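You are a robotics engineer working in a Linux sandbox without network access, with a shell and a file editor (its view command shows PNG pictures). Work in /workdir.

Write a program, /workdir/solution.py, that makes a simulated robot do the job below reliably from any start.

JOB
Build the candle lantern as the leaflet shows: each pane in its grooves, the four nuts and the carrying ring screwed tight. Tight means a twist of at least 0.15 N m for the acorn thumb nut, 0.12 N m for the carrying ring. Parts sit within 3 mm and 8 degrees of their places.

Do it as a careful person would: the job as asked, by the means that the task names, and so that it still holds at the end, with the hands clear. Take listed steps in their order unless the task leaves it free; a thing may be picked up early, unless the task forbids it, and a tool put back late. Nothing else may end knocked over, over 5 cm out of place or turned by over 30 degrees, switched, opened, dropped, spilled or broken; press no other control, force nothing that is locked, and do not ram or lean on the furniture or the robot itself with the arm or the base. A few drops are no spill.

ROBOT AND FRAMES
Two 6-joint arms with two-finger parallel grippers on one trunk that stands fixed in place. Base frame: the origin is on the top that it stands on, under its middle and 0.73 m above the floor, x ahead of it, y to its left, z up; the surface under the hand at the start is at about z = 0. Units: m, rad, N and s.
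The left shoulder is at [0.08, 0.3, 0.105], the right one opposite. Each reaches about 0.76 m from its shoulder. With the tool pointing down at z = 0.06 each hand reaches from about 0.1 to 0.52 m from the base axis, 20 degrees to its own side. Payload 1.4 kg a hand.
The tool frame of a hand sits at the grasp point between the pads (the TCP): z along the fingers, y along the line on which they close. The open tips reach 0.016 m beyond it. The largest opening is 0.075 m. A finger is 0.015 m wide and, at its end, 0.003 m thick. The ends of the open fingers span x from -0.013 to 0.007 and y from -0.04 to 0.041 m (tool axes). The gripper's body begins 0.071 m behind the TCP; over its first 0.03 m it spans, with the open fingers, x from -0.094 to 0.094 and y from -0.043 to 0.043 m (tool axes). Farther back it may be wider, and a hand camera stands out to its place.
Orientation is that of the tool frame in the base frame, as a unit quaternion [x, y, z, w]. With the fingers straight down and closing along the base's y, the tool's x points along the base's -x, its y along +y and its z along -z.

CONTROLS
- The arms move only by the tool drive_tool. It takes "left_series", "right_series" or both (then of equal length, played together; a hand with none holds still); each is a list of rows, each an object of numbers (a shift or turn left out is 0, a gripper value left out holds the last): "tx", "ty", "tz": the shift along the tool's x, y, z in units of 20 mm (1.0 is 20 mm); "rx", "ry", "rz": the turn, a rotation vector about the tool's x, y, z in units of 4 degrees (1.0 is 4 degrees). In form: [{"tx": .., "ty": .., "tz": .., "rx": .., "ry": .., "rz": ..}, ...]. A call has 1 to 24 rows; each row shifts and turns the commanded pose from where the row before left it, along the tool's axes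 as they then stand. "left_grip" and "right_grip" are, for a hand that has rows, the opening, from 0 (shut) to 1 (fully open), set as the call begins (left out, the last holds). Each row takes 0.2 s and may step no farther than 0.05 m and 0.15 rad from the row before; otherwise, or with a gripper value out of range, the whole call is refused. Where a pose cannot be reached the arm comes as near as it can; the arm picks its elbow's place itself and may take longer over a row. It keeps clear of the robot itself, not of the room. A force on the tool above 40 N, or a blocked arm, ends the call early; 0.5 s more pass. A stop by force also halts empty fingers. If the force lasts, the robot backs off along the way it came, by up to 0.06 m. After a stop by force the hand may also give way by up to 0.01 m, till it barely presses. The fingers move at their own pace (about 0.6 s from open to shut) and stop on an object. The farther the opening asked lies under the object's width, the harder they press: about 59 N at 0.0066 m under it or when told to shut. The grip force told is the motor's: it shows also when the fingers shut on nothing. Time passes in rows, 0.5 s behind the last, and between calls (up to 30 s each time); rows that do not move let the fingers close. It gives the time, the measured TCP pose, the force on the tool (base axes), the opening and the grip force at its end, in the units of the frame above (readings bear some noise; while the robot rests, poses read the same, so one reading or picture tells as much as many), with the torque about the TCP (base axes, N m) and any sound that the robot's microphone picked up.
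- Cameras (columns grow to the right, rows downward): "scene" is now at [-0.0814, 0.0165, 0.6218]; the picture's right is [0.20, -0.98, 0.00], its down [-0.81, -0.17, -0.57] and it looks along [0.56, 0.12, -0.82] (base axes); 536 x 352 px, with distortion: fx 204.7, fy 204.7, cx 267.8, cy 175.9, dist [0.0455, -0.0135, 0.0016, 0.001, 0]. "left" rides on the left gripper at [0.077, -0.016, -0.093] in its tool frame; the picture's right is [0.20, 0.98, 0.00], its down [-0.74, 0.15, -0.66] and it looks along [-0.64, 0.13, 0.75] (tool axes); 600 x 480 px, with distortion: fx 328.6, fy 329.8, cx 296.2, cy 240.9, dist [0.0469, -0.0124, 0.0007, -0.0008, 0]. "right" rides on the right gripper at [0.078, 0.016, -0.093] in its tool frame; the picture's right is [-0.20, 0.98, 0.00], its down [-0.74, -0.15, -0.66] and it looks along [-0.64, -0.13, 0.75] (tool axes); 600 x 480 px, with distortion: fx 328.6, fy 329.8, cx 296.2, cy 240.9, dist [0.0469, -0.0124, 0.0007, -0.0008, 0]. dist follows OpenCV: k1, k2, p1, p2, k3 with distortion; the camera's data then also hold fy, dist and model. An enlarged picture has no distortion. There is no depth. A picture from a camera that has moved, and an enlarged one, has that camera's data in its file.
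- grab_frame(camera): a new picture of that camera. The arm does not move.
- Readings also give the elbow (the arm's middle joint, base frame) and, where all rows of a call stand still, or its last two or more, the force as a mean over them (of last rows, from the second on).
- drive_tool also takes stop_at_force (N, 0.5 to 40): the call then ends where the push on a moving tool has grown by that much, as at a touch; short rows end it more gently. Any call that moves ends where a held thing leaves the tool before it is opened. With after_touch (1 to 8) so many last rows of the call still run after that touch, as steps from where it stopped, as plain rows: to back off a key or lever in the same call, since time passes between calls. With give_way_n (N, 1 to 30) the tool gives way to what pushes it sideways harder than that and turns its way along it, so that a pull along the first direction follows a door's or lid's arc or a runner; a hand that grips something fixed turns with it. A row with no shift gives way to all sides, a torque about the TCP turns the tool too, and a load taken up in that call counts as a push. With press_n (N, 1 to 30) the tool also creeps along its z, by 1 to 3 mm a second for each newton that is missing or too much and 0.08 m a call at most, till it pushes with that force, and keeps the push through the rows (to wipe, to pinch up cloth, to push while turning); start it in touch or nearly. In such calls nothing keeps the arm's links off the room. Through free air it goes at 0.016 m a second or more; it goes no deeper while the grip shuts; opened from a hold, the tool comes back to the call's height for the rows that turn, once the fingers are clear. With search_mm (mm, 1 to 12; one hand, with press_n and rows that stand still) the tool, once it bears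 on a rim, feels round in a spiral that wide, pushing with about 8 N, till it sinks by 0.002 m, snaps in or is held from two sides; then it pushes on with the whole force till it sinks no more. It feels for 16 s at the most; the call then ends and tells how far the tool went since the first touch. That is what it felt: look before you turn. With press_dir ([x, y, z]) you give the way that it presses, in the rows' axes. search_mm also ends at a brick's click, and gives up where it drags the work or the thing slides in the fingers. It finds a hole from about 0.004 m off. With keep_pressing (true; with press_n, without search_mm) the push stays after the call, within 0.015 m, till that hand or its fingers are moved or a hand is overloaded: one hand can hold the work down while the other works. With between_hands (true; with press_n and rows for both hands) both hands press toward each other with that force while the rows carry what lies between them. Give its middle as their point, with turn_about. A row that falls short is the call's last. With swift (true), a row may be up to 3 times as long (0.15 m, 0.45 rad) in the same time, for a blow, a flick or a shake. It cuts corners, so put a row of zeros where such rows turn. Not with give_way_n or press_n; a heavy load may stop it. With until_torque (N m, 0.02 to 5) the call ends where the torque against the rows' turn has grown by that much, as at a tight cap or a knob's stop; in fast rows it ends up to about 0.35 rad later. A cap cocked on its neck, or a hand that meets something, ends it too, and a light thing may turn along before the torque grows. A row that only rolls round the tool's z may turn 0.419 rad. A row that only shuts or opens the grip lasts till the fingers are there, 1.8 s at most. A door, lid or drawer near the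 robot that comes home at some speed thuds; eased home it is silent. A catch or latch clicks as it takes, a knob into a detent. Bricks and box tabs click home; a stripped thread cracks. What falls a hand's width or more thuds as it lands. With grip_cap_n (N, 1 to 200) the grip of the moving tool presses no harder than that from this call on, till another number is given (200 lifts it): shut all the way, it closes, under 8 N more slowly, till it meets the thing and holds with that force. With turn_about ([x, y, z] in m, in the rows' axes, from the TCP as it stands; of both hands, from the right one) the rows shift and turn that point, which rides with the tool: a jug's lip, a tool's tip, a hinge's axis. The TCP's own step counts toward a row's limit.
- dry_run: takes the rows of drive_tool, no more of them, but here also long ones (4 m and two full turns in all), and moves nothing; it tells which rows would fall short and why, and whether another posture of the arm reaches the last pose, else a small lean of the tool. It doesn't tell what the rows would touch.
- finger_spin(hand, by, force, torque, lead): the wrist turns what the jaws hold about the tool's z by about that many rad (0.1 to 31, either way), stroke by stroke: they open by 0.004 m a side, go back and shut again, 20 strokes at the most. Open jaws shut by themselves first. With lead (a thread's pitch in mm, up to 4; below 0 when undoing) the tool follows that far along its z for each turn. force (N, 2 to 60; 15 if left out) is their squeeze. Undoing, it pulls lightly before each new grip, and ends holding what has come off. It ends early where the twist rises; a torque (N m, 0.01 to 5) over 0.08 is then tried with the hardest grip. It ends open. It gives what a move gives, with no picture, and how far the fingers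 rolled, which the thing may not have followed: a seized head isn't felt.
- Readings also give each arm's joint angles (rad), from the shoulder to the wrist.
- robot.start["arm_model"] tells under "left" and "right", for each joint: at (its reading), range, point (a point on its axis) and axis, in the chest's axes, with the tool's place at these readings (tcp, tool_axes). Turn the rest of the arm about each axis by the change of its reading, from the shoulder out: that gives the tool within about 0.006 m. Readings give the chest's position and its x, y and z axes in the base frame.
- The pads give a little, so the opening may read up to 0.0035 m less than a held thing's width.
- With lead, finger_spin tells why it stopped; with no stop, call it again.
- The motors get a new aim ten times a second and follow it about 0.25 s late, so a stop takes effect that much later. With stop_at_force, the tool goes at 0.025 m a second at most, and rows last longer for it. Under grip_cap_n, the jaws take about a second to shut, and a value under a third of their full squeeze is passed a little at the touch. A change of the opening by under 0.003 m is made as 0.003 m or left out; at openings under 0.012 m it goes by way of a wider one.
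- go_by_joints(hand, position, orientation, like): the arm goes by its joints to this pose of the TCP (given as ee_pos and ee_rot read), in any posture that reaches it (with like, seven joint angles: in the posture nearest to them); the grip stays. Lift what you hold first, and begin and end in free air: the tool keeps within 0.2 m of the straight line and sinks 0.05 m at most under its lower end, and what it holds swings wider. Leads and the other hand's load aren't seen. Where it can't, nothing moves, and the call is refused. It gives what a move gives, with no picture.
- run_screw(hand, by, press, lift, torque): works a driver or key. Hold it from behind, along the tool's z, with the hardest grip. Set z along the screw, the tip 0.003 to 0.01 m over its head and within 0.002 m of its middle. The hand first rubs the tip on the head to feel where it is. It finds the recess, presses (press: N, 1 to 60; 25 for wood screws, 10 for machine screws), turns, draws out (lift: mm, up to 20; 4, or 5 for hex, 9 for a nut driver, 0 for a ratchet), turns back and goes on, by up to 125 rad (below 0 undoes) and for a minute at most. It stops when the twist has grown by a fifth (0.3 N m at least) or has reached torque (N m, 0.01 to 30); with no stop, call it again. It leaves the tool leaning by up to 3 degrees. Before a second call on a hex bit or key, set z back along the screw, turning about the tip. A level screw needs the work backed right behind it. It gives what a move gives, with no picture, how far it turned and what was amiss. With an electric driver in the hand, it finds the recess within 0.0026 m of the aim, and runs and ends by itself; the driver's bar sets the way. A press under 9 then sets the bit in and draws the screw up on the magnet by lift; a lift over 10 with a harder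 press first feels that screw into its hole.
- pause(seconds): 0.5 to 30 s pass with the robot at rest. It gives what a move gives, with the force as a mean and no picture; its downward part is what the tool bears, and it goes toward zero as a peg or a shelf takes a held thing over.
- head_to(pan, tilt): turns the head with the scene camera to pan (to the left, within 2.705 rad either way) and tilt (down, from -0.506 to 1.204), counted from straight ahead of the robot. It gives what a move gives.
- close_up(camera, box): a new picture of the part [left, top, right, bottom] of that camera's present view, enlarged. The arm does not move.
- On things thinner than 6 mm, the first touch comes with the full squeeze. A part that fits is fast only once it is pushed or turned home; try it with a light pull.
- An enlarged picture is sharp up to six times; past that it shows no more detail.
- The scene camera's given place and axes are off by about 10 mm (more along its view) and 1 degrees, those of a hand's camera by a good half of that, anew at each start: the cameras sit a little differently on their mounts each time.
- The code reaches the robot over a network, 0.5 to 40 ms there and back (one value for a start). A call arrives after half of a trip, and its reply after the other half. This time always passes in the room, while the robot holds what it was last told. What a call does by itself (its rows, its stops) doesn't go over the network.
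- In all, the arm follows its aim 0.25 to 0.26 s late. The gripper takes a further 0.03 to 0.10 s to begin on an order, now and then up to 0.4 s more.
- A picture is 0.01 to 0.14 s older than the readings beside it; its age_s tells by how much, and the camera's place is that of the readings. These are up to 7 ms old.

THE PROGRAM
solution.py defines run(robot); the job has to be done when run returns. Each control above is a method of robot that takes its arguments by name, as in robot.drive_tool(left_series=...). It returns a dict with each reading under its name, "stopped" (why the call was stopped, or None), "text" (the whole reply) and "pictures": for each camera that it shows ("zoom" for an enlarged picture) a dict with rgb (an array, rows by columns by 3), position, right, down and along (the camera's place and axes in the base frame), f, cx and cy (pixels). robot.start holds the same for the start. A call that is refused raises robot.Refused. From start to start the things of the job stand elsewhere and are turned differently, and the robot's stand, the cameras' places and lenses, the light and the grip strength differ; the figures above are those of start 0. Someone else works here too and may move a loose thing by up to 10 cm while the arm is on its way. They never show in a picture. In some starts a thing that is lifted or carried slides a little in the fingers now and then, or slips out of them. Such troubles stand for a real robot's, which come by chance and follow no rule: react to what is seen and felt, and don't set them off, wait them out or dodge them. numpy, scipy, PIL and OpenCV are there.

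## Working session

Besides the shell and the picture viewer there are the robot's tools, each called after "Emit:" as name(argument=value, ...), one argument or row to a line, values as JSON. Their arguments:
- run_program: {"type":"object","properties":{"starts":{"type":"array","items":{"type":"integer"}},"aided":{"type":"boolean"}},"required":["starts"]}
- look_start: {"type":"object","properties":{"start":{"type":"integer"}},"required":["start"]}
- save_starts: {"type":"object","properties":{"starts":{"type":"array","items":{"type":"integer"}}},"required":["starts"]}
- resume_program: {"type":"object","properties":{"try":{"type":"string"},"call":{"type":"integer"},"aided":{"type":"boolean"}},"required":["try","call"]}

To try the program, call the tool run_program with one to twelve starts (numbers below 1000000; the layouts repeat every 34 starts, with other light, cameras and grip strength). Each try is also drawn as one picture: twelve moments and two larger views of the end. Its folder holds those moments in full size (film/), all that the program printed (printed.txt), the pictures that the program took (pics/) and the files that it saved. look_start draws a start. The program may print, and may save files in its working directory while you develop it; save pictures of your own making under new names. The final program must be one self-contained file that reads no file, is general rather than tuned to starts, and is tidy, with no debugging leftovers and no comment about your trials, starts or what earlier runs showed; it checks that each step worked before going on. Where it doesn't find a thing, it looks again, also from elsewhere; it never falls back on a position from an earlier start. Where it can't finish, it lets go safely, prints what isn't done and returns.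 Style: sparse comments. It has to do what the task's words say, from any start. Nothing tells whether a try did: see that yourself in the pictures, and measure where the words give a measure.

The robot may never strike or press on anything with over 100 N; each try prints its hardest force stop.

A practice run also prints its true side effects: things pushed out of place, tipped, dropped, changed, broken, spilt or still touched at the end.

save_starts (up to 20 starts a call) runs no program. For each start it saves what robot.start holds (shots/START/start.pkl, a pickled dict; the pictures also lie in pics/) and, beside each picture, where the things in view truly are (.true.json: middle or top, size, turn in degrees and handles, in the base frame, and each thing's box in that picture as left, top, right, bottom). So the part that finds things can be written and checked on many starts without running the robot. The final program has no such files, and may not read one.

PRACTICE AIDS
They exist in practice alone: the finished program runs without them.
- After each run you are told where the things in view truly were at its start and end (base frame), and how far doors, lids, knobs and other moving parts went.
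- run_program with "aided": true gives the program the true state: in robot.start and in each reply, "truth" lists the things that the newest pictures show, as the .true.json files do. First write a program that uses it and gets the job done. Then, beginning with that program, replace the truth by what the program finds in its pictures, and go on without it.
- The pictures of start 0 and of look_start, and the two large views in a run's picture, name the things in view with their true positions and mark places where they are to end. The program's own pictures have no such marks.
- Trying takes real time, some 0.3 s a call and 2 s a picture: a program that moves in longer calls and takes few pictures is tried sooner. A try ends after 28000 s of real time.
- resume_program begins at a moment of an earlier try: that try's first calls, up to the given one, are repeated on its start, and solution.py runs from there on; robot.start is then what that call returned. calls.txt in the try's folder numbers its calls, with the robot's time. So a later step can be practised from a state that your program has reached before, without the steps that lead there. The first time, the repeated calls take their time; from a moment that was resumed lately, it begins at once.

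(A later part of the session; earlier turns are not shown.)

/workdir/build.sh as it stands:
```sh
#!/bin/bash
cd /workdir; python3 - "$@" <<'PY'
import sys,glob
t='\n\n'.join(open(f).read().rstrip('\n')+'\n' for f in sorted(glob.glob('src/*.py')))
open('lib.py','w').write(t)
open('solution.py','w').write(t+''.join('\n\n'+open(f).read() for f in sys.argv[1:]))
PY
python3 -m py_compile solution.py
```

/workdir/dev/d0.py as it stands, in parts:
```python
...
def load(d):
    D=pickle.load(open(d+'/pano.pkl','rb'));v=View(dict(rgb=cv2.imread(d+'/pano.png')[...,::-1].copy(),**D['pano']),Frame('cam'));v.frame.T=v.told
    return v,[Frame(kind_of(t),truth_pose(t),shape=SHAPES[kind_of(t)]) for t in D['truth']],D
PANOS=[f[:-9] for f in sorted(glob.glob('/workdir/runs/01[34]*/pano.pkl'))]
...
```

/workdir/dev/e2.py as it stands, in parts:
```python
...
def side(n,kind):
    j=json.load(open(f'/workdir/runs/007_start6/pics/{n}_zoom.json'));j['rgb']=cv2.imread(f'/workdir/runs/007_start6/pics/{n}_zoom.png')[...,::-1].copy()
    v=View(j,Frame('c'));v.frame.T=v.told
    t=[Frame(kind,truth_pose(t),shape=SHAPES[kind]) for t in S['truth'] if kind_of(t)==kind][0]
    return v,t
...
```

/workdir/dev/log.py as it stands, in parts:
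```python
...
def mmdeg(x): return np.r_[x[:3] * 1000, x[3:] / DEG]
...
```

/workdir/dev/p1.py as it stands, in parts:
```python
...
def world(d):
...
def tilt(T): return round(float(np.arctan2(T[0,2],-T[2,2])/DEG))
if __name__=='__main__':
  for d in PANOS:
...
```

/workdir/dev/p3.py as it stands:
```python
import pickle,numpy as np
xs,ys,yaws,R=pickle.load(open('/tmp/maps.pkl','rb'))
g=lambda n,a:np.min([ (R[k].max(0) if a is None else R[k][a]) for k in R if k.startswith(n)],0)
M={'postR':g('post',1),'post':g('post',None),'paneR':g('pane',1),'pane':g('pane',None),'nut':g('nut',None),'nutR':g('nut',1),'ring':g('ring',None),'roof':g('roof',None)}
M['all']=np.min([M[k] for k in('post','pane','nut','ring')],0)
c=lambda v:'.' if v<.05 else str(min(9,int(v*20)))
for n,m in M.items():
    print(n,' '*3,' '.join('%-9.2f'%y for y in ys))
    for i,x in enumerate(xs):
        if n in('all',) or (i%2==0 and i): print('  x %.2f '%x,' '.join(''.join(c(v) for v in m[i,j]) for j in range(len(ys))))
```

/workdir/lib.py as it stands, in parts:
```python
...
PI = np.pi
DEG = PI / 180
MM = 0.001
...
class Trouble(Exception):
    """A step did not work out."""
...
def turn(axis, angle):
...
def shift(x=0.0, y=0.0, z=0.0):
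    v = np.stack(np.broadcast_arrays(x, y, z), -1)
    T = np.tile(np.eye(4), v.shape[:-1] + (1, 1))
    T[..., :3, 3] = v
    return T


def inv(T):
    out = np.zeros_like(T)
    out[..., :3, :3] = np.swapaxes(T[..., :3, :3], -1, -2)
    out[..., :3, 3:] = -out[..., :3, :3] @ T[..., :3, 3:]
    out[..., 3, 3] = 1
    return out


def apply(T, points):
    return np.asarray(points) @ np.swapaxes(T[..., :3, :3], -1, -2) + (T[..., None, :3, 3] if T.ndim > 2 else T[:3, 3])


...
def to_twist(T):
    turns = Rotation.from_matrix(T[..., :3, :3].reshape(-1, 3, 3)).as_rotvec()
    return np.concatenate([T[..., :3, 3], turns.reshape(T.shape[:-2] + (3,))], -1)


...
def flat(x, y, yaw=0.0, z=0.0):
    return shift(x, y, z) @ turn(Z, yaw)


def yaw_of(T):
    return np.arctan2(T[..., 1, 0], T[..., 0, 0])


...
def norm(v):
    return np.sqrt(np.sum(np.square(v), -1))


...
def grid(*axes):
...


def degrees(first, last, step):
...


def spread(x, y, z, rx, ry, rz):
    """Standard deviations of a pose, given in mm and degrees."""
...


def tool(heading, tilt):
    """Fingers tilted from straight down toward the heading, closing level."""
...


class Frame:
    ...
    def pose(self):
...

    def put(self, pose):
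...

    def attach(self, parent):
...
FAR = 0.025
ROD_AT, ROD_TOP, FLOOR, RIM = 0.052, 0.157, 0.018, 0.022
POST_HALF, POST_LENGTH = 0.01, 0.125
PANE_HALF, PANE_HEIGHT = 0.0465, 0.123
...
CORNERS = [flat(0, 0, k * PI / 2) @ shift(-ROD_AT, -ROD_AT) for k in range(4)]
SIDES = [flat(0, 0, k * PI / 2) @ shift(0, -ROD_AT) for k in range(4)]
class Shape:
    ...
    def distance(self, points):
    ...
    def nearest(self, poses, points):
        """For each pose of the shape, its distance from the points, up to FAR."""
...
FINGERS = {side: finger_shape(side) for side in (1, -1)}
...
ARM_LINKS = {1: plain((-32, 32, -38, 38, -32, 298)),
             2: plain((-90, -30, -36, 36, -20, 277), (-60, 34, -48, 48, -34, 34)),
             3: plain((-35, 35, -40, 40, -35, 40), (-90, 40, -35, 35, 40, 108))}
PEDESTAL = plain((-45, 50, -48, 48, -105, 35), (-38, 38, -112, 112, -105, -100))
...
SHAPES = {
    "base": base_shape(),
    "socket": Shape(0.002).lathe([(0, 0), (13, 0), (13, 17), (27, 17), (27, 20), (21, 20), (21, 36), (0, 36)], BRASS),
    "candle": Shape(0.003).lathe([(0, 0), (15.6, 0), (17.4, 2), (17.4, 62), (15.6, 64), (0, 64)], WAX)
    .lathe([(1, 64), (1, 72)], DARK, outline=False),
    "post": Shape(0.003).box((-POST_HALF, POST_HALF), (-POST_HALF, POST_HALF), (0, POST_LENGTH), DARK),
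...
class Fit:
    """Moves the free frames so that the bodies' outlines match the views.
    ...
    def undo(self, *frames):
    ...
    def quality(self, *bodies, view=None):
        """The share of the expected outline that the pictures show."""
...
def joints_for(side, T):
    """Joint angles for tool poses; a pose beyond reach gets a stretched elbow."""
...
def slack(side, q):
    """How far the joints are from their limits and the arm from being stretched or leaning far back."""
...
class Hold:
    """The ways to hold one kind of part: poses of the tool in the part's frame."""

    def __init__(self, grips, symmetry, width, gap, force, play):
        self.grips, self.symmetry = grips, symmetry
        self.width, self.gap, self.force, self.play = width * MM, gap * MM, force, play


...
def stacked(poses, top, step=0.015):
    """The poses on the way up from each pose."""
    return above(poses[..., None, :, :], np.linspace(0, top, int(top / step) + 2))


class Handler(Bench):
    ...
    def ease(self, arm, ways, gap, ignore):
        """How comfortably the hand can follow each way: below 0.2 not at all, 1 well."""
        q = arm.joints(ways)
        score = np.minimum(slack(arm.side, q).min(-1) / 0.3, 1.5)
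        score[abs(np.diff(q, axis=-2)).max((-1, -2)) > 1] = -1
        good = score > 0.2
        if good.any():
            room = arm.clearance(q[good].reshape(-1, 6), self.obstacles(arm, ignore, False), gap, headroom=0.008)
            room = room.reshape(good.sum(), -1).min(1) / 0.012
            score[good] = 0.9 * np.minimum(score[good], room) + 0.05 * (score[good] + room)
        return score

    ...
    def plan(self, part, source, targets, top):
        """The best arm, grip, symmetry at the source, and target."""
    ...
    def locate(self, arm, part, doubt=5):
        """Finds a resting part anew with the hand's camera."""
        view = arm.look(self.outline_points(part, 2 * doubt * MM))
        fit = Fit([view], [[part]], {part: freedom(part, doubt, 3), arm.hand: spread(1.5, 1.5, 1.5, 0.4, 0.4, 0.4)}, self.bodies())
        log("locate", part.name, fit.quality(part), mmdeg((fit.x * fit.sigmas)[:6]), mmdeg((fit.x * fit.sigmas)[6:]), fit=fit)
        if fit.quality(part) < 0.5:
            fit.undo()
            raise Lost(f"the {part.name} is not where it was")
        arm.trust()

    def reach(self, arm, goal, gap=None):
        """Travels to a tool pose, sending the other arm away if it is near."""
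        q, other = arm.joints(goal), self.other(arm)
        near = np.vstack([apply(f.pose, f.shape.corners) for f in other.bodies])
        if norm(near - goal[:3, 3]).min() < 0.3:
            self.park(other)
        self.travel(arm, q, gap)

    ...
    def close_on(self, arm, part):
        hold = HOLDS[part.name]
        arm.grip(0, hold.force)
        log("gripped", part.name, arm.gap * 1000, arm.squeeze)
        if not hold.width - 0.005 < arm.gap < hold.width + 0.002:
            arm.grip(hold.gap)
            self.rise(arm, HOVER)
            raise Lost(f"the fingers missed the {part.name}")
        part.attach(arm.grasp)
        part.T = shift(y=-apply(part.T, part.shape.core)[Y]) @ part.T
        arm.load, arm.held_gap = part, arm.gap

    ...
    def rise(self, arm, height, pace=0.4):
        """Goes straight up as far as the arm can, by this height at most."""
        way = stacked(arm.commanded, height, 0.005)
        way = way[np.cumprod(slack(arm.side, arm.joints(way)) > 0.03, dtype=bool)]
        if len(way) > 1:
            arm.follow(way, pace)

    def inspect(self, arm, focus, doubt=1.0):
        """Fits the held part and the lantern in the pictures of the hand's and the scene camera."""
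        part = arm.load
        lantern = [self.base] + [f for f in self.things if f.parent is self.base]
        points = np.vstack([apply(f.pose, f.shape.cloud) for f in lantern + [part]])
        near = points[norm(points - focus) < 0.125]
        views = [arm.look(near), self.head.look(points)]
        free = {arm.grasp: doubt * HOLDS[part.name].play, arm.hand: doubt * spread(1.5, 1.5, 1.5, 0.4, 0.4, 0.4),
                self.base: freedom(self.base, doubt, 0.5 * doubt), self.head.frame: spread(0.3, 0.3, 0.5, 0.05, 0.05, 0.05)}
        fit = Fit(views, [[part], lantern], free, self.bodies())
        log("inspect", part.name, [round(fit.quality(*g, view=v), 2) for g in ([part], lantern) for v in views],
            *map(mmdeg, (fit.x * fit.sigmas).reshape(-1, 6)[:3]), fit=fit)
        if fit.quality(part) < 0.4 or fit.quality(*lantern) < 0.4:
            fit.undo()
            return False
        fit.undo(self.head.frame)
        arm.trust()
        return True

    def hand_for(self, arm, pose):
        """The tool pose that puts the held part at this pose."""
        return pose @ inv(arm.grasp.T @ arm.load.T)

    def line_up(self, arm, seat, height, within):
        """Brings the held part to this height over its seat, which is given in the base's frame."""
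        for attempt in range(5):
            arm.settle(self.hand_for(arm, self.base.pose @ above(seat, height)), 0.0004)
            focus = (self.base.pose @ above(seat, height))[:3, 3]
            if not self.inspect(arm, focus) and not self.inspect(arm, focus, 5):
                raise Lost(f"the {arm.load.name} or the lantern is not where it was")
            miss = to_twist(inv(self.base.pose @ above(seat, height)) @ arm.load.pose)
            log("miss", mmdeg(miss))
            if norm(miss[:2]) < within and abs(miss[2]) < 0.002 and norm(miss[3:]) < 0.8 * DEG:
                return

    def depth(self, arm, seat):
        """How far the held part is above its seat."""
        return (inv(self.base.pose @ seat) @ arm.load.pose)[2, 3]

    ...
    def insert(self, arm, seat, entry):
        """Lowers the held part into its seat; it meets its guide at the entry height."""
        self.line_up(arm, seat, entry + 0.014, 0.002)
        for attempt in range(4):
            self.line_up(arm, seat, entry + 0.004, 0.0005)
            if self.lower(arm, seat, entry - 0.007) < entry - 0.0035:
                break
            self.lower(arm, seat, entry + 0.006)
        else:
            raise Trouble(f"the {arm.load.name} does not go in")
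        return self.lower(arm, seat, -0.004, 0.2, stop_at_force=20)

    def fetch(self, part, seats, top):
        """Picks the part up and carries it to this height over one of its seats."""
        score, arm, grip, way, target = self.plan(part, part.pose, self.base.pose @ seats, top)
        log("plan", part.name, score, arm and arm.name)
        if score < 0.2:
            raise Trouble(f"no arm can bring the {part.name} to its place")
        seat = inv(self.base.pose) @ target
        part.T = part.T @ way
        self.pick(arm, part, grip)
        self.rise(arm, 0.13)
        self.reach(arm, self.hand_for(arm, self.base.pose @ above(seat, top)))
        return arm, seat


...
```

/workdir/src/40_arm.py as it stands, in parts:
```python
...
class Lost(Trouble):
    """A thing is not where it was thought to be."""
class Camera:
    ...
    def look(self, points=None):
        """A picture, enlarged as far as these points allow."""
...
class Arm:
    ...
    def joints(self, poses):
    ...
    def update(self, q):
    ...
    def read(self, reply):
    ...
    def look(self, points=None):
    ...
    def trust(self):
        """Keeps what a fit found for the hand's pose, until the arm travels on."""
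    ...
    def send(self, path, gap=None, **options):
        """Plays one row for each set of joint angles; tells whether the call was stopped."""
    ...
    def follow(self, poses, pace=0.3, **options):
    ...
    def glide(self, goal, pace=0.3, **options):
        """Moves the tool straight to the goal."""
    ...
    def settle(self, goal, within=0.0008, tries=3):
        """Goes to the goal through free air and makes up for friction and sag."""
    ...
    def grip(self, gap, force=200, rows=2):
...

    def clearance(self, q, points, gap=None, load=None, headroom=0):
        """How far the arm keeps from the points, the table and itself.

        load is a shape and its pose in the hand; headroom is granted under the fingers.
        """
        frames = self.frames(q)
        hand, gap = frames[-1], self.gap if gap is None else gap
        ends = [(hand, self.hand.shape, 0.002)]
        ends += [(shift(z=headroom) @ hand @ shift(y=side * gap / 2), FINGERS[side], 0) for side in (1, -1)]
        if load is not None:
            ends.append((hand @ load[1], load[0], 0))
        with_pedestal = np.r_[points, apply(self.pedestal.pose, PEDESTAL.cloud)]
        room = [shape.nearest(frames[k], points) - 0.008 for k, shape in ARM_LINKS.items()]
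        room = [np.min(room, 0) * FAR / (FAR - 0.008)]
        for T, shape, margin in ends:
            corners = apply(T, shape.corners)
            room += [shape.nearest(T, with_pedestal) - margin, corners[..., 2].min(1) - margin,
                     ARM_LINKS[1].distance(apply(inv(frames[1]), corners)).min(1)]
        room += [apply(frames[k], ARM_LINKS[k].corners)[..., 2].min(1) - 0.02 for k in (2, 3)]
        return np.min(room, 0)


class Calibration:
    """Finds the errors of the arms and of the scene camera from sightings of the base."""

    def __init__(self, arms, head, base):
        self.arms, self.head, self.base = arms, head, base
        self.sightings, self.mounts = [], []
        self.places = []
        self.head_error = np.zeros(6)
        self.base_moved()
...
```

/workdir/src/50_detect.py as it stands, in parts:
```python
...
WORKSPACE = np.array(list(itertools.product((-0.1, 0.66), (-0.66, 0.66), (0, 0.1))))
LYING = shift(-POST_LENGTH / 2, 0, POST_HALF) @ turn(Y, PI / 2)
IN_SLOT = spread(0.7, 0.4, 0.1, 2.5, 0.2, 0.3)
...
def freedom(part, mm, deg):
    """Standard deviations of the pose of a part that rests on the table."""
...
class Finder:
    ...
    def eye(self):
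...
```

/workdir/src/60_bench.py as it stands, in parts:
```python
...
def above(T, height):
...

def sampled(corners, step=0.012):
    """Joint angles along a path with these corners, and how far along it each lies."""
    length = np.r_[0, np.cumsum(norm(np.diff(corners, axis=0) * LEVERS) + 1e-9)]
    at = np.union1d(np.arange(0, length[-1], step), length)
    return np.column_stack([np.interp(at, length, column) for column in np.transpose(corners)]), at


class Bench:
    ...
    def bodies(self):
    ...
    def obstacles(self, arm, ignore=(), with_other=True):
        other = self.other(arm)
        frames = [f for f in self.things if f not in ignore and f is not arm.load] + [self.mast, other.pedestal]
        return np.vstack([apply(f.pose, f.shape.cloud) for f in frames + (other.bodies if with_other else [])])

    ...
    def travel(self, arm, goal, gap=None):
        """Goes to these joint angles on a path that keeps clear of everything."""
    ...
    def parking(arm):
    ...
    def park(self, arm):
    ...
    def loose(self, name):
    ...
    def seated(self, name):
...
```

```bash
cd /workdir
python3 - <<'EOF'
p='src/50_detect.py';s=open(p).read()
s=s.replace("LYING = shift(-POST_LENGTH / 2, 0, POST_HALF) @ turn(Y, PI / 2)","LYING = shift(-POST_LENGTH / 2, 0, POST_HALF) @ turn(Y, PI / 2) @ turn(Z, PI)")
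open(p,'w').write(s)
p='src/40_arm.py';s=open(p).read()
a=s.index("    def clearance(");b=s.index("class Calibration")
s=s[:a]+'''    def ends(self, hand, gap, headroom=0):
        """Pose, shape and safety margin of the gripper's parts; headroom is granted under the fingers."""
        fingers = [(shift(z=headroom) @ hand @ shift(y=side * gap / 2), FINGERS[side], 0) for side in (1, -1)]
        return [(hand, self.hand.shape, 0.002)] + fingers

    def clearance(self, q, points, gap=None, load=None, headroom=0):
        """How far the arm keeps from the points, the table and itself; load is a shape and its pose in the hand."""
        frames = self.frames(q)
        ends = self.ends(frames[-1], self.gap if gap is None else gap, headroom)
        if load is not None:
            ends.append((frames[-1] @ load[1], load[0], 0))
        with_pedestal = np.r_[points, apply(self.pedestal.pose, PEDESTAL.cloud)]
        room = [shape.nearest(frames[k], points) - 0.008 for k, shape in ARM_LINKS.items()]
        room = [np.min(room, 0) * FAR / (FAR - 0.008)]
        for T, shape, margin in ends:
            corners = apply(T, shape.corners)
            room += [shape.nearest(T, with_pedestal) - margin, corners[..., 2].min(1) - margin,
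                     ARM_LINKS[1].distance(apply(inv(frames[1]), corners)).min(1)]
        room += [apply(frames[k], ARM_LINKS[k].corners)[..., 2].min(1) - 0.02 for k in (2, 3)]
        return np.min(room, 0)


'''+s[b:]
open(p,'w').write(s)
p='src/60_bench.py';s=open(p).read()
s=s.replace('''def sampled(''','''def cloud_of(frames):
    return np.vstack([apply(f.pose, f.shape.cloud) for f in frames])


def sampled(''')
s=s.replace('''        return np.vstack([apply(f.pose, f.shape.cloud) for f in frames + (other.bodies if with_other else [])])''','''        return cloud_of(frames + (other.bodies if with_other else []))''')
open(p,'w').write(s)
EOF
cat > src/70_handle.py <<'EOF'
# ---------------------------------------------------------- handling parts

HOVER = 0.045
STILL = np.eye(4)[None]
ROUND = turn(Z, degrees(0, 345, 15))
FOUR_WAYS = ROUND[::6]
TWO_WAYS = ROUND[::12]


class Hold:
    """The ways to hold one kind of part: poses of the tool in the part's frame."""

    def __init__(self, grips, symmetry, width, gap, force, play):
        self.grips, self.symmetry = grips.reshape(-1, 4, 4), symmetry.reshape(-1, 4, 4)
        self.width, self.gap, self.force, self.play = width * MM, gap * MM, force, play


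def pinch(heights, tilts, depth, offsets=(0,)):
    """Tool poses that put the point at each height of the part this far beyond the TCP (mm)."""
    height, tilt, offset = grid(heights, tilts, offsets)
    return shift(offset * MM, 0, height * MM) @ tool(0, tilt) @ shift(z=-depth * MM)


def either_end(length):
    return np.array([np.eye(4), shift(z=length) @ turn(X, PI)])


USUAL_PLAY = spread(1.5, 0.4, 1.5, 0.7, 2, 0.7)
HOLDS = {
    "socket": Hold(pinch([30.5], degrees(0, 50, 5), 8), ROUND, 42, 52, 25, USUAL_PLAY),
    "candle": Hold(pinch([54], degrees(0, 60, 5), 5), ROUND, 35, 46, 25, USUAL_PLAY),
    "post": Hold(FOUR_WAYS[:, None] @ pinch([92, 110], degrees(-112, 112, 8), 8.5),
                 turn(Z, PI / 4) @ either_end(POST_LENGTH) @ turn(Z, -PI / 4), 20, 32, 50, spread(1, 0.3, 1, 0.5, 1.5, 0.5)),
    "pane": Hold(pinch([100, 110], degrees(-50, 55, 5), 2, [0, 15]), TWO_WAYS[:, None] @ either_end(PANE_HEIGHT),
                 3, 18, 40, spread(1.5, 0.3, 1.5, 0.5, 1.5, 0.7)),
    "roof": Hold(pinch([59.5], degrees(0, 50, 5), 0), ROUND, 40, 54, 59, spread(1.5, 0.4, 1.5, 0.7, 3, 0.7)),
    "nut": Hold(pinch([14], degrees(0, 50, 5), 5), ROUND, 22, 32, 20, USUAL_PLAY),
    "ring": Hold(pinch([7], degrees(40, 55, 5), 10), ROUND, 26, 36, 25, USUAL_PLAY),
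}
PASSED_BY_HAND = "post", "pane"


def stacked(poses, top, step=0.015):
    """The poses on the way up from each pose."""
    return above(poses[..., None, :, :], np.linspace(0, top, int(top / step) + 2))


def backed(poses, distance):
    return poses @ shift(z=-distance)


class Choice:
    """For each grip of a part: how easy it is for an arm at the best of some poses, and that pose."""

    def __init__(self, arm, ease, poses):
        self.arm, self.ease, self.poses = arm, ease.max(0), poses[ease.argmax(0)]


def common_grip(firsts, lasts):
    """The ease, the choices and the grip with which one arm best does both."""
    plans = []
    for first, last in zip(firsts, lasts):
        ease = np.minimum(np.minimum(first.ease, last.ease), 1) + 0.05 * last.ease * (first.ease > 0.2)
        plans.append((ease.max(), first, last, ease.argmax()))
    return max(plans, key=lambda plan: plan[0])


class Handler(Bench):
    """Picks parts up, passes them on and sets them down."""

    def ease(self, arm, ways, gap, ignore):
        """How comfortably the hand can follow each way: below 0.2 not at all, 1 well."""
        q = arm.joints(ways)
        score = np.minimum(slack(arm.side, q).min(-1) / 0.3, 1.5)
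        score[abs(np.diff(q, axis=-2)).max((-1, -2)) > 1] = -1
        good = score > 0.2
        if good.any():
            room = arm.clearance(q[good].reshape(-1, 6), self.obstacles(arm, ignore, False), gap, headroom=0.008)
            room = room.reshape(good.sum(), -1).min(1) / 0.012
            score[good] = 0.9 * np.minimum(score[good], room) + 0.05 * (score[good] + room)
        return score

    def choices(self, part, poses, top=HOVER, turns=STILL):
        """The choice of each arm for moving the part up from these poses and through these turns."""
        hold = HOLDS[part.name]
        tools = poses[:, None, None] @ turns @ hold.grips[:, None]
        ways = stacked(tools, top, 0.025).reshape(tools.shape[:2] + (-1, 4, 4))
        downward = tools[:, :, 0, 2, 2] < -np.cos(57 * DEG)
        choices = []
        for arm in self.arms:
            ease = np.zeros(downward.shape)
            ease[downward] = self.ease(arm, ways[downward], hold.gap, [part])
            choices.append(Choice(arm, ease, poses))
        return choices

    def locate(self, arm, part, doubt=5):
        """Finds a part anew with the hand's camera."""
        view = arm.look(np.vstack([cloud_of([part]) + 2 * doubt * MM * d for d in np.r_[np.eye(3), -np.eye(3)]]))
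        holder = self.other(arm)
        if holder.load is part:
            free = {holder.grasp: HOLDS[part.name].play, holder.hand: doubt * spread(0.5, 0.5, 0.5, 0.15, 0.15, 0.15)}
        else:
            free = {part: freedom(part, doubt, 3)}
        fit = Fit([view], [[part]], {**free, arm.hand: spread(1.5, 1.5, 1.5, 0.4, 0.4, 0.4)}, self.bodies())
        log("locate", part.name, fit.quality(part), *map(mmdeg, (fit.x * fit.sigmas).reshape(-1, 6)), fit=fit)
        if fit.quality(part) < 0.5:
            fit.undo()
            raise Lost(f"the {part.name} is not where it was")
        arm.trust()
        holder.trust()

    def reach(self, arm, goal, gap=None):
        """Travels to a tool pose, sending the other arm away if it is near."""
        other = self.other(arm)
        if not other.load and norm(cloud_of(other.bodies) - goal[:3, 3]).min() < 0.3:
            self.park(other)
        self.travel(arm, arm.joints(goal), gap)

    def pick(self, arm, part, grip, away=above):
        self.reach(arm, away(part.pose @ grip, HOVER), HOLDS[part.name].gap)
        self.locate(arm, part)
        arm.settle(away(part.pose @ grip, 0.028), 0.0015)
        self.locate(arm, part, 2)
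        arm.settle(away(part.pose @ grip, 0.028), 0.0015)
        arm.settle(part.pose @ grip, 0.0012)
        log("at grip", mmdeg(to_twist(inv(part.pose @ grip) @ arm.hand.pose)))
        if not self.close_on(arm, part):
            arm.grip(HOLDS[part.name].gap)
            arm.glide(away(arm.commanded, HOVER))
            raise Lost(f"the fingers missed the {part.name}")

    def close_on(self, arm, part):
        hold = HOLDS[part.name]
        arm.grip(0, hold.force)
        log("gripped", part.name, arm.gap * 1000, arm.squeeze)
        if not max(hold.width - 0.005, 0.0008) < arm.gap < hold.width + 0.002:
            return False
        part.attach(arm.grasp)
        part.T = shift(y=-apply(part.T, part.shape.core)[Y]) @ part.T
        arm.load, arm.held_gap = part, arm.gap
        return True

    def let_go(self, arm, parent=None):
        part, arm.load = arm.load, None
        if part.parent is arm.grasp:
            part.attach(parent)
        arm.grasp.T = np.eye(4)
        arm.grip(HOLDS[part.name].gap)

    def rise(self, arm, height, pace=0.4):
        """Goes straight up as far as the arm can, by this height at most."""
        way = stacked(arm.commanded, height, 0.005)
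        way = way[np.cumprod(slack(arm.side, arm.joints(way)) > 0.03, dtype=bool)]
        if len(way) > 1:
            arm.follow(way, pace)

    def take(self, choice, k, part):
        """Picks up a resting part with the k-th grip."""
        part.put(choice.poses[k])
        self.pick(choice.arm, part, HOLDS[part.name].grips[k])
        self.rise(choice.arm, 0.13)

    def meeting(self, giver, wishes):
        """Where the giver holds out its part, and the symmetry and grip with which the other hand takes it."""
        taker, part = self.other(giver), giver.load
        hold, held = HOLDS[part.name], inv(giver.hand.pose) @ part.pose
        way, k = grid(np.arange(len(hold.symmetry)), np.flatnonzero(wishes > max(0.2, 0.6 * wishes.max())))
        grips = held @ hold.symmetry[way] @ hold.grips[k]
        points = np.vstack([apply(T, shape.cloud) for T, shape, _ in giver.ends(np.eye(4), hold.gap)])
        room = np.min([shape.nearest(T, points) for T, shape, _ in taker.ends(grips, hold.gap)], 0)
        worth = np.minimum(wishes[k], np.where(room > 0.01, room / 0.02, 0))
        best = np.argsort(-worth - 0.2 * self.rng.random(len(k)))[:40]
        x, y, z, heading, tilt, roll = self.rng.uniform((0.24, -0.12, 0.2, -2, 0.3, -2), (0.46, 0.12, 0.42, 2, 2.3, 2), (4000, 6)).T
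        hands = shift(x, y, z) @ tool(heading, tilt) @ turn(Z, roll)
        ease = np.minimum(*(slack(giver.side, giver.joints(backed(hands, d))) for d in (0, HOVER))) / 0.4
        hands, ease = hands[ease > 0.5][:700], ease[ease > 0.5][:700, None]
        for d in (0, HOVER):
            ease = np.minimum(ease, slack(taker.side, taker.joints(backed(hands[:, None] @ grips[best], d))) / 0.4)
        rating = np.minimum(np.minimum(ease, 1), worth[best]) + 0.2 * worth[best] + 0.1 * ease
        things = self.obstacles(giver, with_other=False)
        for i, j in zip(*np.unravel_index(np.argsort(-rating, None)[:150], rating.shape)):
            if min(ease[i, j], worth[best[j]]) < 0.2:
                break
            q = giver.joints(backed(hands[i], np.array([0, HOVER])))
            arm_points = np.vstack([apply(giver.frames(q[0])[n], shape.cloud) for n, shape in ARM_LINKS.items()])
            others = taker.joints(backed(hands[i] @ grips[best[j]], np.array([0, HOVER])))
            if min(giver.clearance(q, things, hold.gap, (part.shape, held)).min(),
                   taker.clearance(others, np.r_[things, arm_points], hold.gap).min()) > 0.02:
                log("meeting", rating[i, j], ease[i, j], worth[best[j]], hands[i, :3, 3], q[0], others[0])
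                return hands[i], hold.symmetry[way[best[j]]], k[best[j]]
        raise Trouble(f"the hands find no way to pass the {part.name}")

    def hand_over(self, giver, wishes):
        """Passes the held part to the other hand; tells which of the wished grips that took."""
        taker, part = self.other(giver), giver.load
        hand, way, k = self.meeting(giver, wishes)
        self.reach(giver, hand)
        part.T = part.T @ way
        self.pick(taker, part, HOLDS[part.name].grips[k], backed)
        self.let_go(giver)
        giver.glide(backed(giver.commanded, HOVER), 0.5)
        return k

    def fetch(self, part, seats, top, turns=STILL):
        """Brings the part to this height over one of its seats, which are given in the base's frame."""
        hold = HOLDS[part.name]
        firsts = self.choices(part, part.pose @ hold.symmetry)
        lasts = self.choices(part, self.base.pose @ seats, top, turns)
        ease, first, last, k = common_grip(firsts, lasts)
        giver, taker = (max(choices, key=lambda c: c.ease.max()) for choices in (firsts, lasts))
        log("plan", part.name, ease, first.arm.name, [c.ease.max().round(2) for c in firsts + lasts])
        if min(giver.ease.max(), taker.ease.max()) < 0.2:
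            raise Trouble(f"no arm can bring the {part.name} to its place")
        if ease > 0.2 and ease > 0.6 * min(giver.ease.max(), taker.ease.max(), 1):
            self.take(first, k, part)
        elif part.name in PASSED_BY_HAND:
            ease, giver, last = max(((min(a.ease.max(), b.ease.max(), 1) * (0.55 if a.arm is b.arm else 1), a, b)
                                     for a in firsts for b in lasts), key=lambda plan: plan[0])
            self.take(giver, giver.ease.argmax(), part)
            if giver.arm is last.arm:
                self.hand_over(giver.arm, np.ones(len(hold.grips)))
            k = self.hand_over(self.other(last.arm), last.ease)
        else:
            self.move_within_reach(part, firsts, lasts)
            return self.fetch(part, seats, top, turns)
        seat = inv(self.base.pose) @ last.poses[k]
        self.reach(last.arm, self.hand_for(last.arm, self.base.pose @ above(seat, top)))
        return last.arm, seat

    def inspect(self, arm, focus, doubt=1.0):
        """Fits the held part and the lantern in the pictures of the hand's and the scene camera."""
        part = arm.load
        lantern = [self.base] + [f for f in self.things if f.parent is self.base]
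        points = cloud_of(lantern + [part])
        near = points[norm(points - focus) < 0.125]
        views = [arm.look(near), self.head.look(points)]
        free = {arm.grasp: doubt * HOLDS[part.name].play, arm.hand: doubt * spread(1.5, 1.5, 1.5, 0.4, 0.4, 0.4),
                self.base: freedom(self.base, doubt, 0.5 * doubt), self.head.frame: spread(0.3, 0.3, 0.5, 0.05, 0.05, 0.05)}
        fit = Fit(views, [[part], lantern], free, self.bodies())
        log("inspect", part.name, [round(fit.quality(*g, view=v), 2) for g in ([part], lantern) for v in views],
            *map(mmdeg, (fit.x * fit.sigmas).reshape(-1, 6)[:3]), fit=fit)
        if fit.quality(part) < 0.4 or fit.quality(*lantern) < 0.4:
            fit.undo()
            return False
        fit.undo(self.head.frame)
        arm.trust()
        return True

    def hand_for(self, arm, pose):
        """The tool pose that puts the held part at this pose."""
        return pose @ inv(arm.grasp.T @ arm.load.T)

    def line_up(self, arm, seat, height, within):
        """Brings the held part to this height over its seat."""
        for attempt in range(5):
            arm.settle(self.hand_for(arm, self.base.pose @ above(seat, height)), within)
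            focus = (self.base.pose @ above(seat, height))[:3, 3]
            if not self.inspect(arm, focus) and not self.inspect(arm, focus, 5):
                raise Lost(f"the {arm.load.name} or the lantern is not where it was")
            miss = to_twist(inv(self.base.pose @ above(seat, height)) @ arm.load.pose)
            log("miss", mmdeg(miss))
            if norm(miss[:2]) < 1.5 * within and abs(miss[2]) < 0.002 and norm(miss[3:]) < 0.8 * DEG:
                return

    def depth(self, arm, seat):
        """How far the held part is above its seat."""
        return (inv(self.base.pose @ seat) @ arm.load.pose)[2, 3]

    def lower(self, arm, seat, height, pace=0.1, **options):
        stopped = arm.glide(self.hand_for(arm, self.base.pose @ above(seat, height)), pace, **options)
        log("lowered", height * 1000, mmdeg(to_twist(inv(self.base.pose @ seat) @ arm.load.pose)), arm.force, stopped)
        return self.depth(arm, seat)

    def insert(self, arm, seat, entry):
        """Lowers the held part into its seat; it meets its guide at the entry height."""
        self.line_up(arm, seat, entry + 0.014, 0.002)
        for attempt in range(4):
            self.line_up(arm, seat, entry + 0.004, 0.0006)
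            if self.lower(arm, seat, entry - 0.007) < entry - 0.0035:
                break
            self.lower(arm, seat, entry + 0.006)
        else:
            raise Trouble(f"the {arm.load.name} does not go in")
        return self.lower(arm, seat, -0.004, 0.2, stop_at_force=20)
EOF
cat >> src/80_job.py <<'EOF'

    def open_seats(self, name, seats):
        taken = [f.T[:3, 3] for f in self.seated(name)]
        return np.array([T for T in seats if all(norm(T[:2, 3] - p[:2]) > 0.02 for p in taken)])

    def fit_upright(self, name, places, entry):
        """Lowers a post over its rod or a pane into its grooves."""
        top = entry + 0.015 - FLOOR
        arm, seat = self.fetch(self.loose(name)[0], self.open_seats(name, above(np.array(places), FLOOR)), top)
        self.insert(arm, seat, entry - FLOOR)
        self.let_go(arm, self.base)
        self.rise(arm, 0.07)
EOF
./build.sh
cat > dev/p4.py <<'EOF'
from p1 import *
def teleport(b,arm,T,part=None):
    q=arm.joints(T);arm.update(q);arm.aim=q
    if part: part.attach(arm.grasp);arm.load=part
for d in PANOS[:14]:
    b=world(d);o=[];t0=time.process_time()
    b.base.T=flat(.255,0,yaw_of(b.base.T));b.things=[t for t in b.things if t is b.base or t.name in('post','pane','rack','leaflet')]
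    for p in b.loose('post'):
        p.T=p.T@turn(Z,0)
    for name,places,top in(('post',CORNERS,.154),('pane',SIDES,.14)):
      for part in b.loose(name):
        hold=HOLDS[name];seats=b.open_seats(name,above(np.array(places),FLOOR))
        firsts=b.choices(part,part.pose@hold.symmetry);lasts=b.choices(part,b.base.pose@seats,top)
        ease,first,last,k=common_grip(firsts,lasts);giver,taker=(max(c,key=lambda c:c.ease.max()) for c in(firsts,lasts))
        if ease>.2 and ease>.6*min(giver.ease.max(),taker.ease.max(),1): o.append(f'{first.arm.name[0]}{ease:.1f}')
        else:
            ease,giver,last=max(((min(a.ease.max(),c.ease.max(),1)*(.55 if a.arm is c.arm else 1),a,c) for a in firsts for c in lasts),key=lambda p:p[0])
            k=giver.ease.argmax();part.put(giver.poses[k]);teleport(b,giver.arm,part.pose@hold.grips[k],part);arm=giver.arm;s=f'{arm.name[0]}{giver.ease.max():.1f}'
            try:
              for w in([np.ones(len(hold.grips))] if giver.arm is last.arm else [])+[last.ease]:
                hand,way,k=b.meeting(arm,w);teleport(b,arm,hand);part.T=part.T@way;arm.load=None;t=b.other(arm);teleport(b,t,part.pose@hold.grips[k],part);teleport(b,arm,arm.frames(b.parking(arm))[-1]);arm=t;s+='>'+arm.name[0]
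              o.append(s+f'{last.ease[k]:.1f}')
            except Trouble as e:o.append(s+'FAIL')
            arm.load=None
        part.attach(b.base);part.put(last.poses[k])
        for a in b.arms:a.update(b.parking(a))
    print(d[-7:],' '.join(o),'%.1fs'%(time.process_time()-t0),flush=True)
EOF
time python3 dev/p4.py
```

```text
start11 l0.9FAIL l0.9FAIL l0.9FAIL l0.9FAIL r1.1FAIL r0.6 r0.7 r1.5FAIL 4.6s
start14 l0.8 l0.9FAIL l0.9FAIL l0.9FAIL r0.7 r0.9FAIL r0.4 r1.5FAIL 4.9s
_start3 l0.9FAIL l0.9FAIL l0.9FAIL l0.9FAIL r0.9 r0.5 r0.8FAIL r0.2 5.3s
_start5 l0.9FAIL l0.9FAIL l0.6 l0.9FAIL r1.1 r0.6 r1.1FAIL r1.3FAIL 5.1s
_start0 l0.9FAIL l0.9FAIL l0.9FAIL l0.9FAIL l0.9 r0.7 r0.3 r1.5FAIL 4.0s
start10 l0.7 l0.9FAIL l0.9FAIL l0.6 r1.1 r1.1FAIL r1.5FAIL r1.5FAIL 3.6s
start13 r0.3FAIL l0.1FAIL l0.9FAIL l0.9FAIL r1.0 r0.7 r1.0FAIL r0.6FAIL 3.5s
start16 r0.7 l0.7FAIL l0.9FAIL l0.9FAIL l1.1 r0.6 r0.7 l1.5FAIL 1.2s
start17 l0.4FAIL l0.8FAIL l0.9FAIL l0.9FAIL r0.3FAIL r0.6 r0.9 r1.5FAIL 6.3s
start18 l0.9FAIL l0.9FAIL l0.9FAIL l0.9FAIL r0.5 r0.7FAIL r0.5FAIL l0.3 8.1s
_start2 l0.9FAIL l0.9FAIL l0.9FAIL l0.9FAIL r0.5FAIL r0.2FAIL r0.2FAIL r0.5 10.7s
_start4 l0.8 l0.6 l0.9FAIL l0.9FAIL r0.3FAIL r0.3FAIL r0.6 l0.0FAIL 6.5s
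_start7 r0.8FAIL r0.4FAIL l0.9FAIL l0.9FAIL r1.1 r1.2FAIL r1.5FAIL l0.0FAIL 8.3s
_start9 l0.2FAIL l0.8 l0.9FAIL l0.9FAIL r1.1 r1.0FAIL r1.3FAIL l0.0FAIL 6.9s
real	2m36.498s
user	2m30.980s
sys	0m0.729s
```

```bash
cd /workdir && cat > dev/p5.py <<'EOF'
from p1 import *
b=world(PANOS[0]);b.base.T=flat(.255,0,.3);b.things=[t for t in b.things if t is b.base or t.name in('post','pane','rack','leaflet')]
for name,places,top in(('post',CORNERS,.154),('pane',SIDES,.14)):
    part=b.loose(name)[0];hold=HOLDS[name];G=hold.grips
    desc=lambda g:(int(yaw_of(g@turn(Z,PI/2))/DEG),round(float(np.arctan2(-g[2,0],-g[2,2])/DEG)),round(float((g@shift(z=.0085))[2,3]*1000)))
    firsts=b.choices(part,part.pose@hold.symmetry);lasts=b.choices(part,b.base.pose@above(np.array(places),FLOOR),top)
    for c in firsts+lasts: print(c.arm.name,[(desc(G[k]),float(c.ease[k].round(1))) for k in np.argsort(-c.ease)[:6]],(c.ease>.5).sum())
    f=max(firsts,key=lambda c:c.ease.max());giver=f.arm;taker=b.other(giver);held=inv(G[f.ease.argmax()])
    wishes=lasts[b.arms.index(taker)].ease
    way,k=grid(np.arange(len(hold.symmetry)),np.flatnonzero(wishes>max(.2,.6*wishes.max())));grips=held@hold.symmetry[way]@G[k]
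    points=np.vstack([apply(T,s.cloud) for T,s,_ in giver.ends(np.eye(4),hold.gap)])
    room=np.min([s.nearest(T,points) for T,s,_ in taker.ends(grips,hold.gap)],0);print('room',np.percentile(room,[10,50,75,90,100])*1000,len(room))
    x,y,z,heading,tilt_,roll=b.rng.uniform((0.1,-0.2,0.1,-3,0.,-3),(0.55,0.2,0.5,3,2.8,3),(60000,6)).T
    hands=shift(x,y,z)@tool(heading,tilt_)@turn(Z,roll);e=np.minimum(*(slack(giver.side,giver.joints(backed(hands,d))) for d in(0,HOVER)));print('giver ok',(e>.2).mean());hands=hands[e>.2][:3000]
    g=grips[room>.012];s=slack(taker.side,taker.joints(hands[:,None]@g[:100]));print('taker best',s.max(0).round(2)[:30],(s>.2).mean())
    i=np.nonzero(s>.2)[0];print(np.percentile(hands[i,:3,3],[10,50,90],axis=0))
EOF
python3 dev/p5.py
```

```text
left [((0, -88, 110), 0.9), ((0, -88, 92), 0.9), ((0, -80, 110), 0.8), ((0, -80, 92), 0.8), ((90, 96, 92), 0.8), ((90, 104, 110), 0.8)] 18
right [((90, -112, 92), 0.0), ((90, -104, 92), 0.0), ((90, -96, 92), 0.0), ((90, -88, 92), 0.0), ((90, -80, 92), 0.0), ((90, -72, 92), 0.0)] 0
left [((180, 48, 92), 1.1), ((180, 56, 110), 1.1), ((180, 56, 92), 1.1), ((180, 48, 110), 1.1), ((90, 40, 92), 1.1), ((90, 48, 110), 1.1)] 18
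right [((90, 56, 92), 1.1), ((90, 56, 110), 1.1), ((90, 48, 92), 1.0), ((90, 48, 110), 0.7), ((90, 40, 92), 0.6), ((180, 56, 92), 0.5)] 11
room [-6.35 -2.45 -1.62  3.14 10.15] 8
giver ok 0.0534
taker best [] nan/workdir/dev/p5.py:15: RuntimeWarning: Mean of empty slice.
  g=grips[room>.012];s=slack(taker.side,taker.joints(hands[:,None]@g[:100]));print('taker best',s.max(0).round(2)[:30],(s>.2).mean())
numpy/_core/_methods.py:144: RuntimeWarning: invalid value encountered in scalar divide
  ret = ret.dtype.type(ret / rcount)
Traceback (most recent call last):
  File "/workdir/dev/p5.py", line 16, in <module>
    i=np.nonzero(s>.2)[0];print(np.percentile(hands[i,:3,3],[10,50,90],axis=0))
                                ~~~~~~~~~~~~~^^^^^^^^^^^^^^^^^^^^^^^^^^^^^^^^^
IndexError: index -1 is out of bounds for axis 0 with size 0
```

```bash
cd /workdir && python3 - <<'EOF'
p='src/70_handle.py';s=open(p).read()
a=s.index("    def meeting(");b=s.index("    def inspect(")
s=s[:a]+'''    def meeting(self, giver, part, grip, wishes):
        """The best way to pass on a part held with this grip: rating, giver's pose, symmetry and taker's grip."""
        taker, hold = self.other(giver), HOLDS[part.name]
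        way, k = grid(np.arange(len(hold.symmetry)), np.flatnonzero(wishes > 0.2))
        grips = inv(grip) @ hold.symmetry[way] @ hold.grips[k]
        points = np.vstack([apply(T, shape.cloud) for T, shape, _ in giver.ends(np.eye(4), hold.gap)])
        room = np.min([shape.nearest(T, points) for T, shape, _ in taker.ends(grips, hold.gap)], 0)
        worth = np.minimum(np.minimum(wishes[k], 1), (room - 0.006) / 0.012)
        best = np.argsort(-worth - 0.2 * self.rng.random(len(k)))[:min(30, np.sum(worth > 0.2))]
        x, y, z, pitch, yaw, roll = self.rng.uniform((0.2, -0.15, 0.2, 0.6, -1, -1.7), (0.48, 0.15, 0.42, 2.9, 1, 1.7), (1200, 6)).T
        hands = flat(x, y, np.arctan2(y - 0.3 * giver.side, x - 0.06), z) @ turn(Y, pitch) @ turn(X, yaw) @ turn(Z, roll)
        ease = np.minimum(*(slack(giver.side, giver.joints(backed(hands, d))) for d in (0, HOVER))) / 0.3
        hands, ease = hands[ease > 0.5], ease[ease > 0.5, None]
        for d in (0, HOVER):
            ease = np.minimum(ease, slack(taker.side, joints_for(taker.side, backed(hands[:, None] @ grips[best], d))) / 0.4)
        rating = np.minimum(ease, worth[best]) + 0.1 * (np.minimum(ease, 1.5) + worth[best] - 2)
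        things = self.obstacles(giver, [part], False)
        for i, j in zip(*np.unravel_index(np.argsort(-rating, None)[:min(40, np.sum(rating > 0.15))], rating.shape)):
            q = giver.joints(backed(hands[i], np.array([0, HOVER])))
            links = np.vstack([apply(giver.frames(q[0])[n], shape.cloud) for n, shape in ARM_LINKS.items()])
            others = taker.joints(backed(hands[i] @ grips[best[j]], np.array([0, HOVER])))
            if (giver.clearance(q, things, hold.gap, (part.shape, inv(grip))).min() > 0.02
                    and taker.clearance(others, np.r_[things, links], hold.gap).min() > 0.02):
                return rating[i, j], hands[i], hold.symmetry[way[best[j]]], k[best[j]]
        return 0, None, None, None

    def passes(self, part, firsts, lasts):
        """The best plan with one or two hand-overs: rating, first choice and grip, meetings and last choice."""
        hold, best = HOLDS[part.name], (0,)
        outward = np.clip(-hold.grips[:, 2, 2] / 0.7, 0, 1)
        tries = [(min(a.ease[k], b.ease.max(), 1) * (0.5 if a.arm is b.arm else 1), a, k, b)
                 for a in firsts for b in lasts for k in np.flatnonzero(a.ease > 0.2)]
        tries.sort(key=lambda t: -t[0] - 0.3 * outward[t[2]] - 3 * hold.grips[t[2], 2, 3])
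        for limit, first, k, last in tries[:30]:
            if 0.75 * limit < best[0]:
                continue
            arm, grip, meetings = first.arm, k, []
            for wishes in [outward, last.ease][first.arm is not last.arm:]:
                rating, *meeting, grip = self.meeting(arm, part, hold.grips[grip], wishes)
                limit, arm = min(limit, rating), self.other(arm)
                if limit <= best[0]:
                    break
                meetings.append((*meeting, grip))
            else:
                best = limit, first, k, meetings, last
        return best

    def hand_over(self, giver, hand, way, k):
        taker, part = self.other(giver), giver.load
        self.reach(giver, hand)
        part.T = part.T @ way
        self.pick(taker, part, HOLDS[part.name].grips[k], backed)
        self.let_go(giver)
        giver.glide(backed(giver.commanded, HOVER), 0.5)
        return taker

    def fetch(self, part, seats, top, turns=STILL):
        """Brings the part to this height over one of its seats, which are given in the base's frame."""
        firsts = self.choices(part, part.pose @ HOLDS[part.name].symmetry)
        lasts = self.choices(part, self.base.pose @ seats, top, turns)
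        ease, first, last, k = common_grip(firsts, lasts)
        possible = min(max(c.ease.max() for c in choices) for choices in (firsts, lasts))
        log("plan", part.name, ease, first.arm.name, [c.ease.max().round(2) for c in firsts + lasts])
        meetings = []
        if ease < 0.5 * min(possible, 1) and part.name in PASSED_BY_HAND:
            plan = self.passes(part, firsts, lasts)
            log("passes", plan[0])
            if plan[0] > ease:
                ease, first, k, meetings, last = plan
        elif ease < 0.5 * min(possible, 1) and self.move_within_reach(part, firsts, lasts, ease):
            return self.fetch(part, seats, top, turns)
        if ease < 0.2:
            raise Trouble(f"no arm can bring the {part.name} to its place")
        arm = self.take(first, k, part)
        for hand, way, k in meetings:
            arm = self.hand_over(arm, hand, way, k)
        seat = inv(self.base.pose) @ last.poses[k]
        self.reach(arm, self.hand_for(arm, self.base.pose @ above(seat, top)))
        return arm, seat

'''+s[b:]
s=s.replace('''        self.rise(choice.arm, 0.13)
''','''        self.rise(choice.arm, 0.13)
        return choice.arm
''')
s=s.replace("pinch([92, 110], degrees(-112, 112, 8), 8.5)","pinch([98, 113], degrees(-112, 112, 8), 8.5)")
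open(p,'w').write(s)
EOF
./build.sh
cat > dev/p4.py <<'EOF'
from p1 import *
def fetch(b,part,seats,top):
    hold=HOLDS[part.name]
    firsts=b.choices(part,part.pose@hold.symmetry);lasts=b.choices(part,b.base.pose@seats,top)
    ease,first,last,k=common_grip(firsts,lasts);possible=min(max(c.ease.max() for c in cs) for cs in(firsts,lasts));ms=[]
    if ease<.5*min(possible,1):
        plan=b.passes(part,firsts,lasts)
        if plan[0]>ease:ease,first,k,ms,last=plan
    if ms:k=ms[-1][-1]
    part.attach(b.base);part.put(last.poses[k] if ease>.2 else b.base.pose@seats[0])
    return f"{first.arm.name[0]}{'>'*len(ms)}{ease:.1f}"+('' if ease>.3 else f'!({possible:.1f})')
if __name__=='__main__':
  for d in PANOS[:14]:
    b=world(d);o=[];t0=time.process_time()
    x,y=b.base.T[:2,3];b.base.T=flat(np.clip(x,.22,.28),np.clip(y,-.05,.05),yaw_of(b.base.T));b.things=[t for t in b.things if t is b.base or t.name in('post','pane','rack','leaflet')]
    b.things+=[Frame('candle',shift(z=.038),b.base,SHAPES['candle'])]
    for name,places,top in(('post',CORNERS,.15),('pane',SIDES,.135)):
        for part in b.loose(name):o.append(fetch(b,part,b.open_seats(name,above(np.array(places),FLOOR)),top))
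    print(d[-7:],' '.join(o),'%.1fs'%(time.process_time()-t0),flush=True)
EOF
time python3 dev/p4.py
```

```text
start11 l0.0!(0.9) l0.0!(0.9) l0.0!(0.9) l0.0!(0.9) r0.3!(1.1) r0.4 r0.2!(1.2) r0.2!(1.2) 91.0s
start14 l0.6 l0.0!(0.9) l0.0!(0.9) l0.0!(0.9) r0.8 l0.0!(0.9) l0.0!(1.1) l0.0!(0.5) 52.7s
_start3 r0.2!(0.9) l0.0!(0.9) l0.0!(0.9) l0.0!(0.9) r0.9 r0.5 r0.2!(0.8) r0.2!(0.7) 54.8s
_start5 l0.0!(0.9) l0.0!(0.9) l0.5 l0.0!(0.9) r1.1 r0.3!(1.0) r0.1!(1.1) r0.1!(1.2) 38.0s
_start0 l0.2!(0.9) l0.5 l0.3!(0.7) l0.0!(0.7) r0.4 l0.9 r0.9 r0.2!(0.2) 20.3s
start10 l0.7 l0.5 l0.0!(0.9) l0.0!(0.9) r1.1 r0.4 r0.0!(1.1) l0.0!(1.1) 28.8s
start13 r0.2!(0.8) r0.8 l0.3 l0.0!(0.9) r1.0 r0.7 r0.2!(1.0) l0.0!(0.6) 26.7s
start16 l0.7 l0.1!(0.7) l0.1!(0.9) l0.0!(0.9) l1.1 r0.6 r0.8 r0.1!(0.2) 14.8s
start17 l0.0!(0.8) r0.4 l0.0!(0.9) l0.0!(0.9) l0.0!(0.3) r0.6 r0.8 r0.2!(0.2) 22.9s
start18 l0.0!(0.9) r0.2!(0.9) l0.0!(0.9) l0.0!(0.9) r0.5 l0.0!(0.7) l0.0!(0.5) l0.3 40.8s
_start2 l0.1!(0.9) l0.1!(0.9) l0.0!(0.9) l0.1!(0.9) r0.1!(0.5) r0.0!(0.2) l0.0!(0.2) r0.1!(0.1) 31.1s
_start4 l0.4 l0.3 r0.2!(0.9) l0.0!(0.9) r0.1!(0.3) r0.2!(0.3) r0.6 r0.1!(0.1) 24.9s
_start7 l0.1!(0.9) l0.6 l0.0!(0.9) l0.0!(0.9) r1.1 l0.0!(1.1) l0.0!(1.1) l0.0!(0.6) 35.0s
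_start9 r0.6 l0.4 l0.3 l0.0!(0.9) r1.1 r0.5 r0.1!(1.1) r0.1!(0.1) 23.1s
real	9m23.454s
user	9m18.581s
sys	0m0.578s
```

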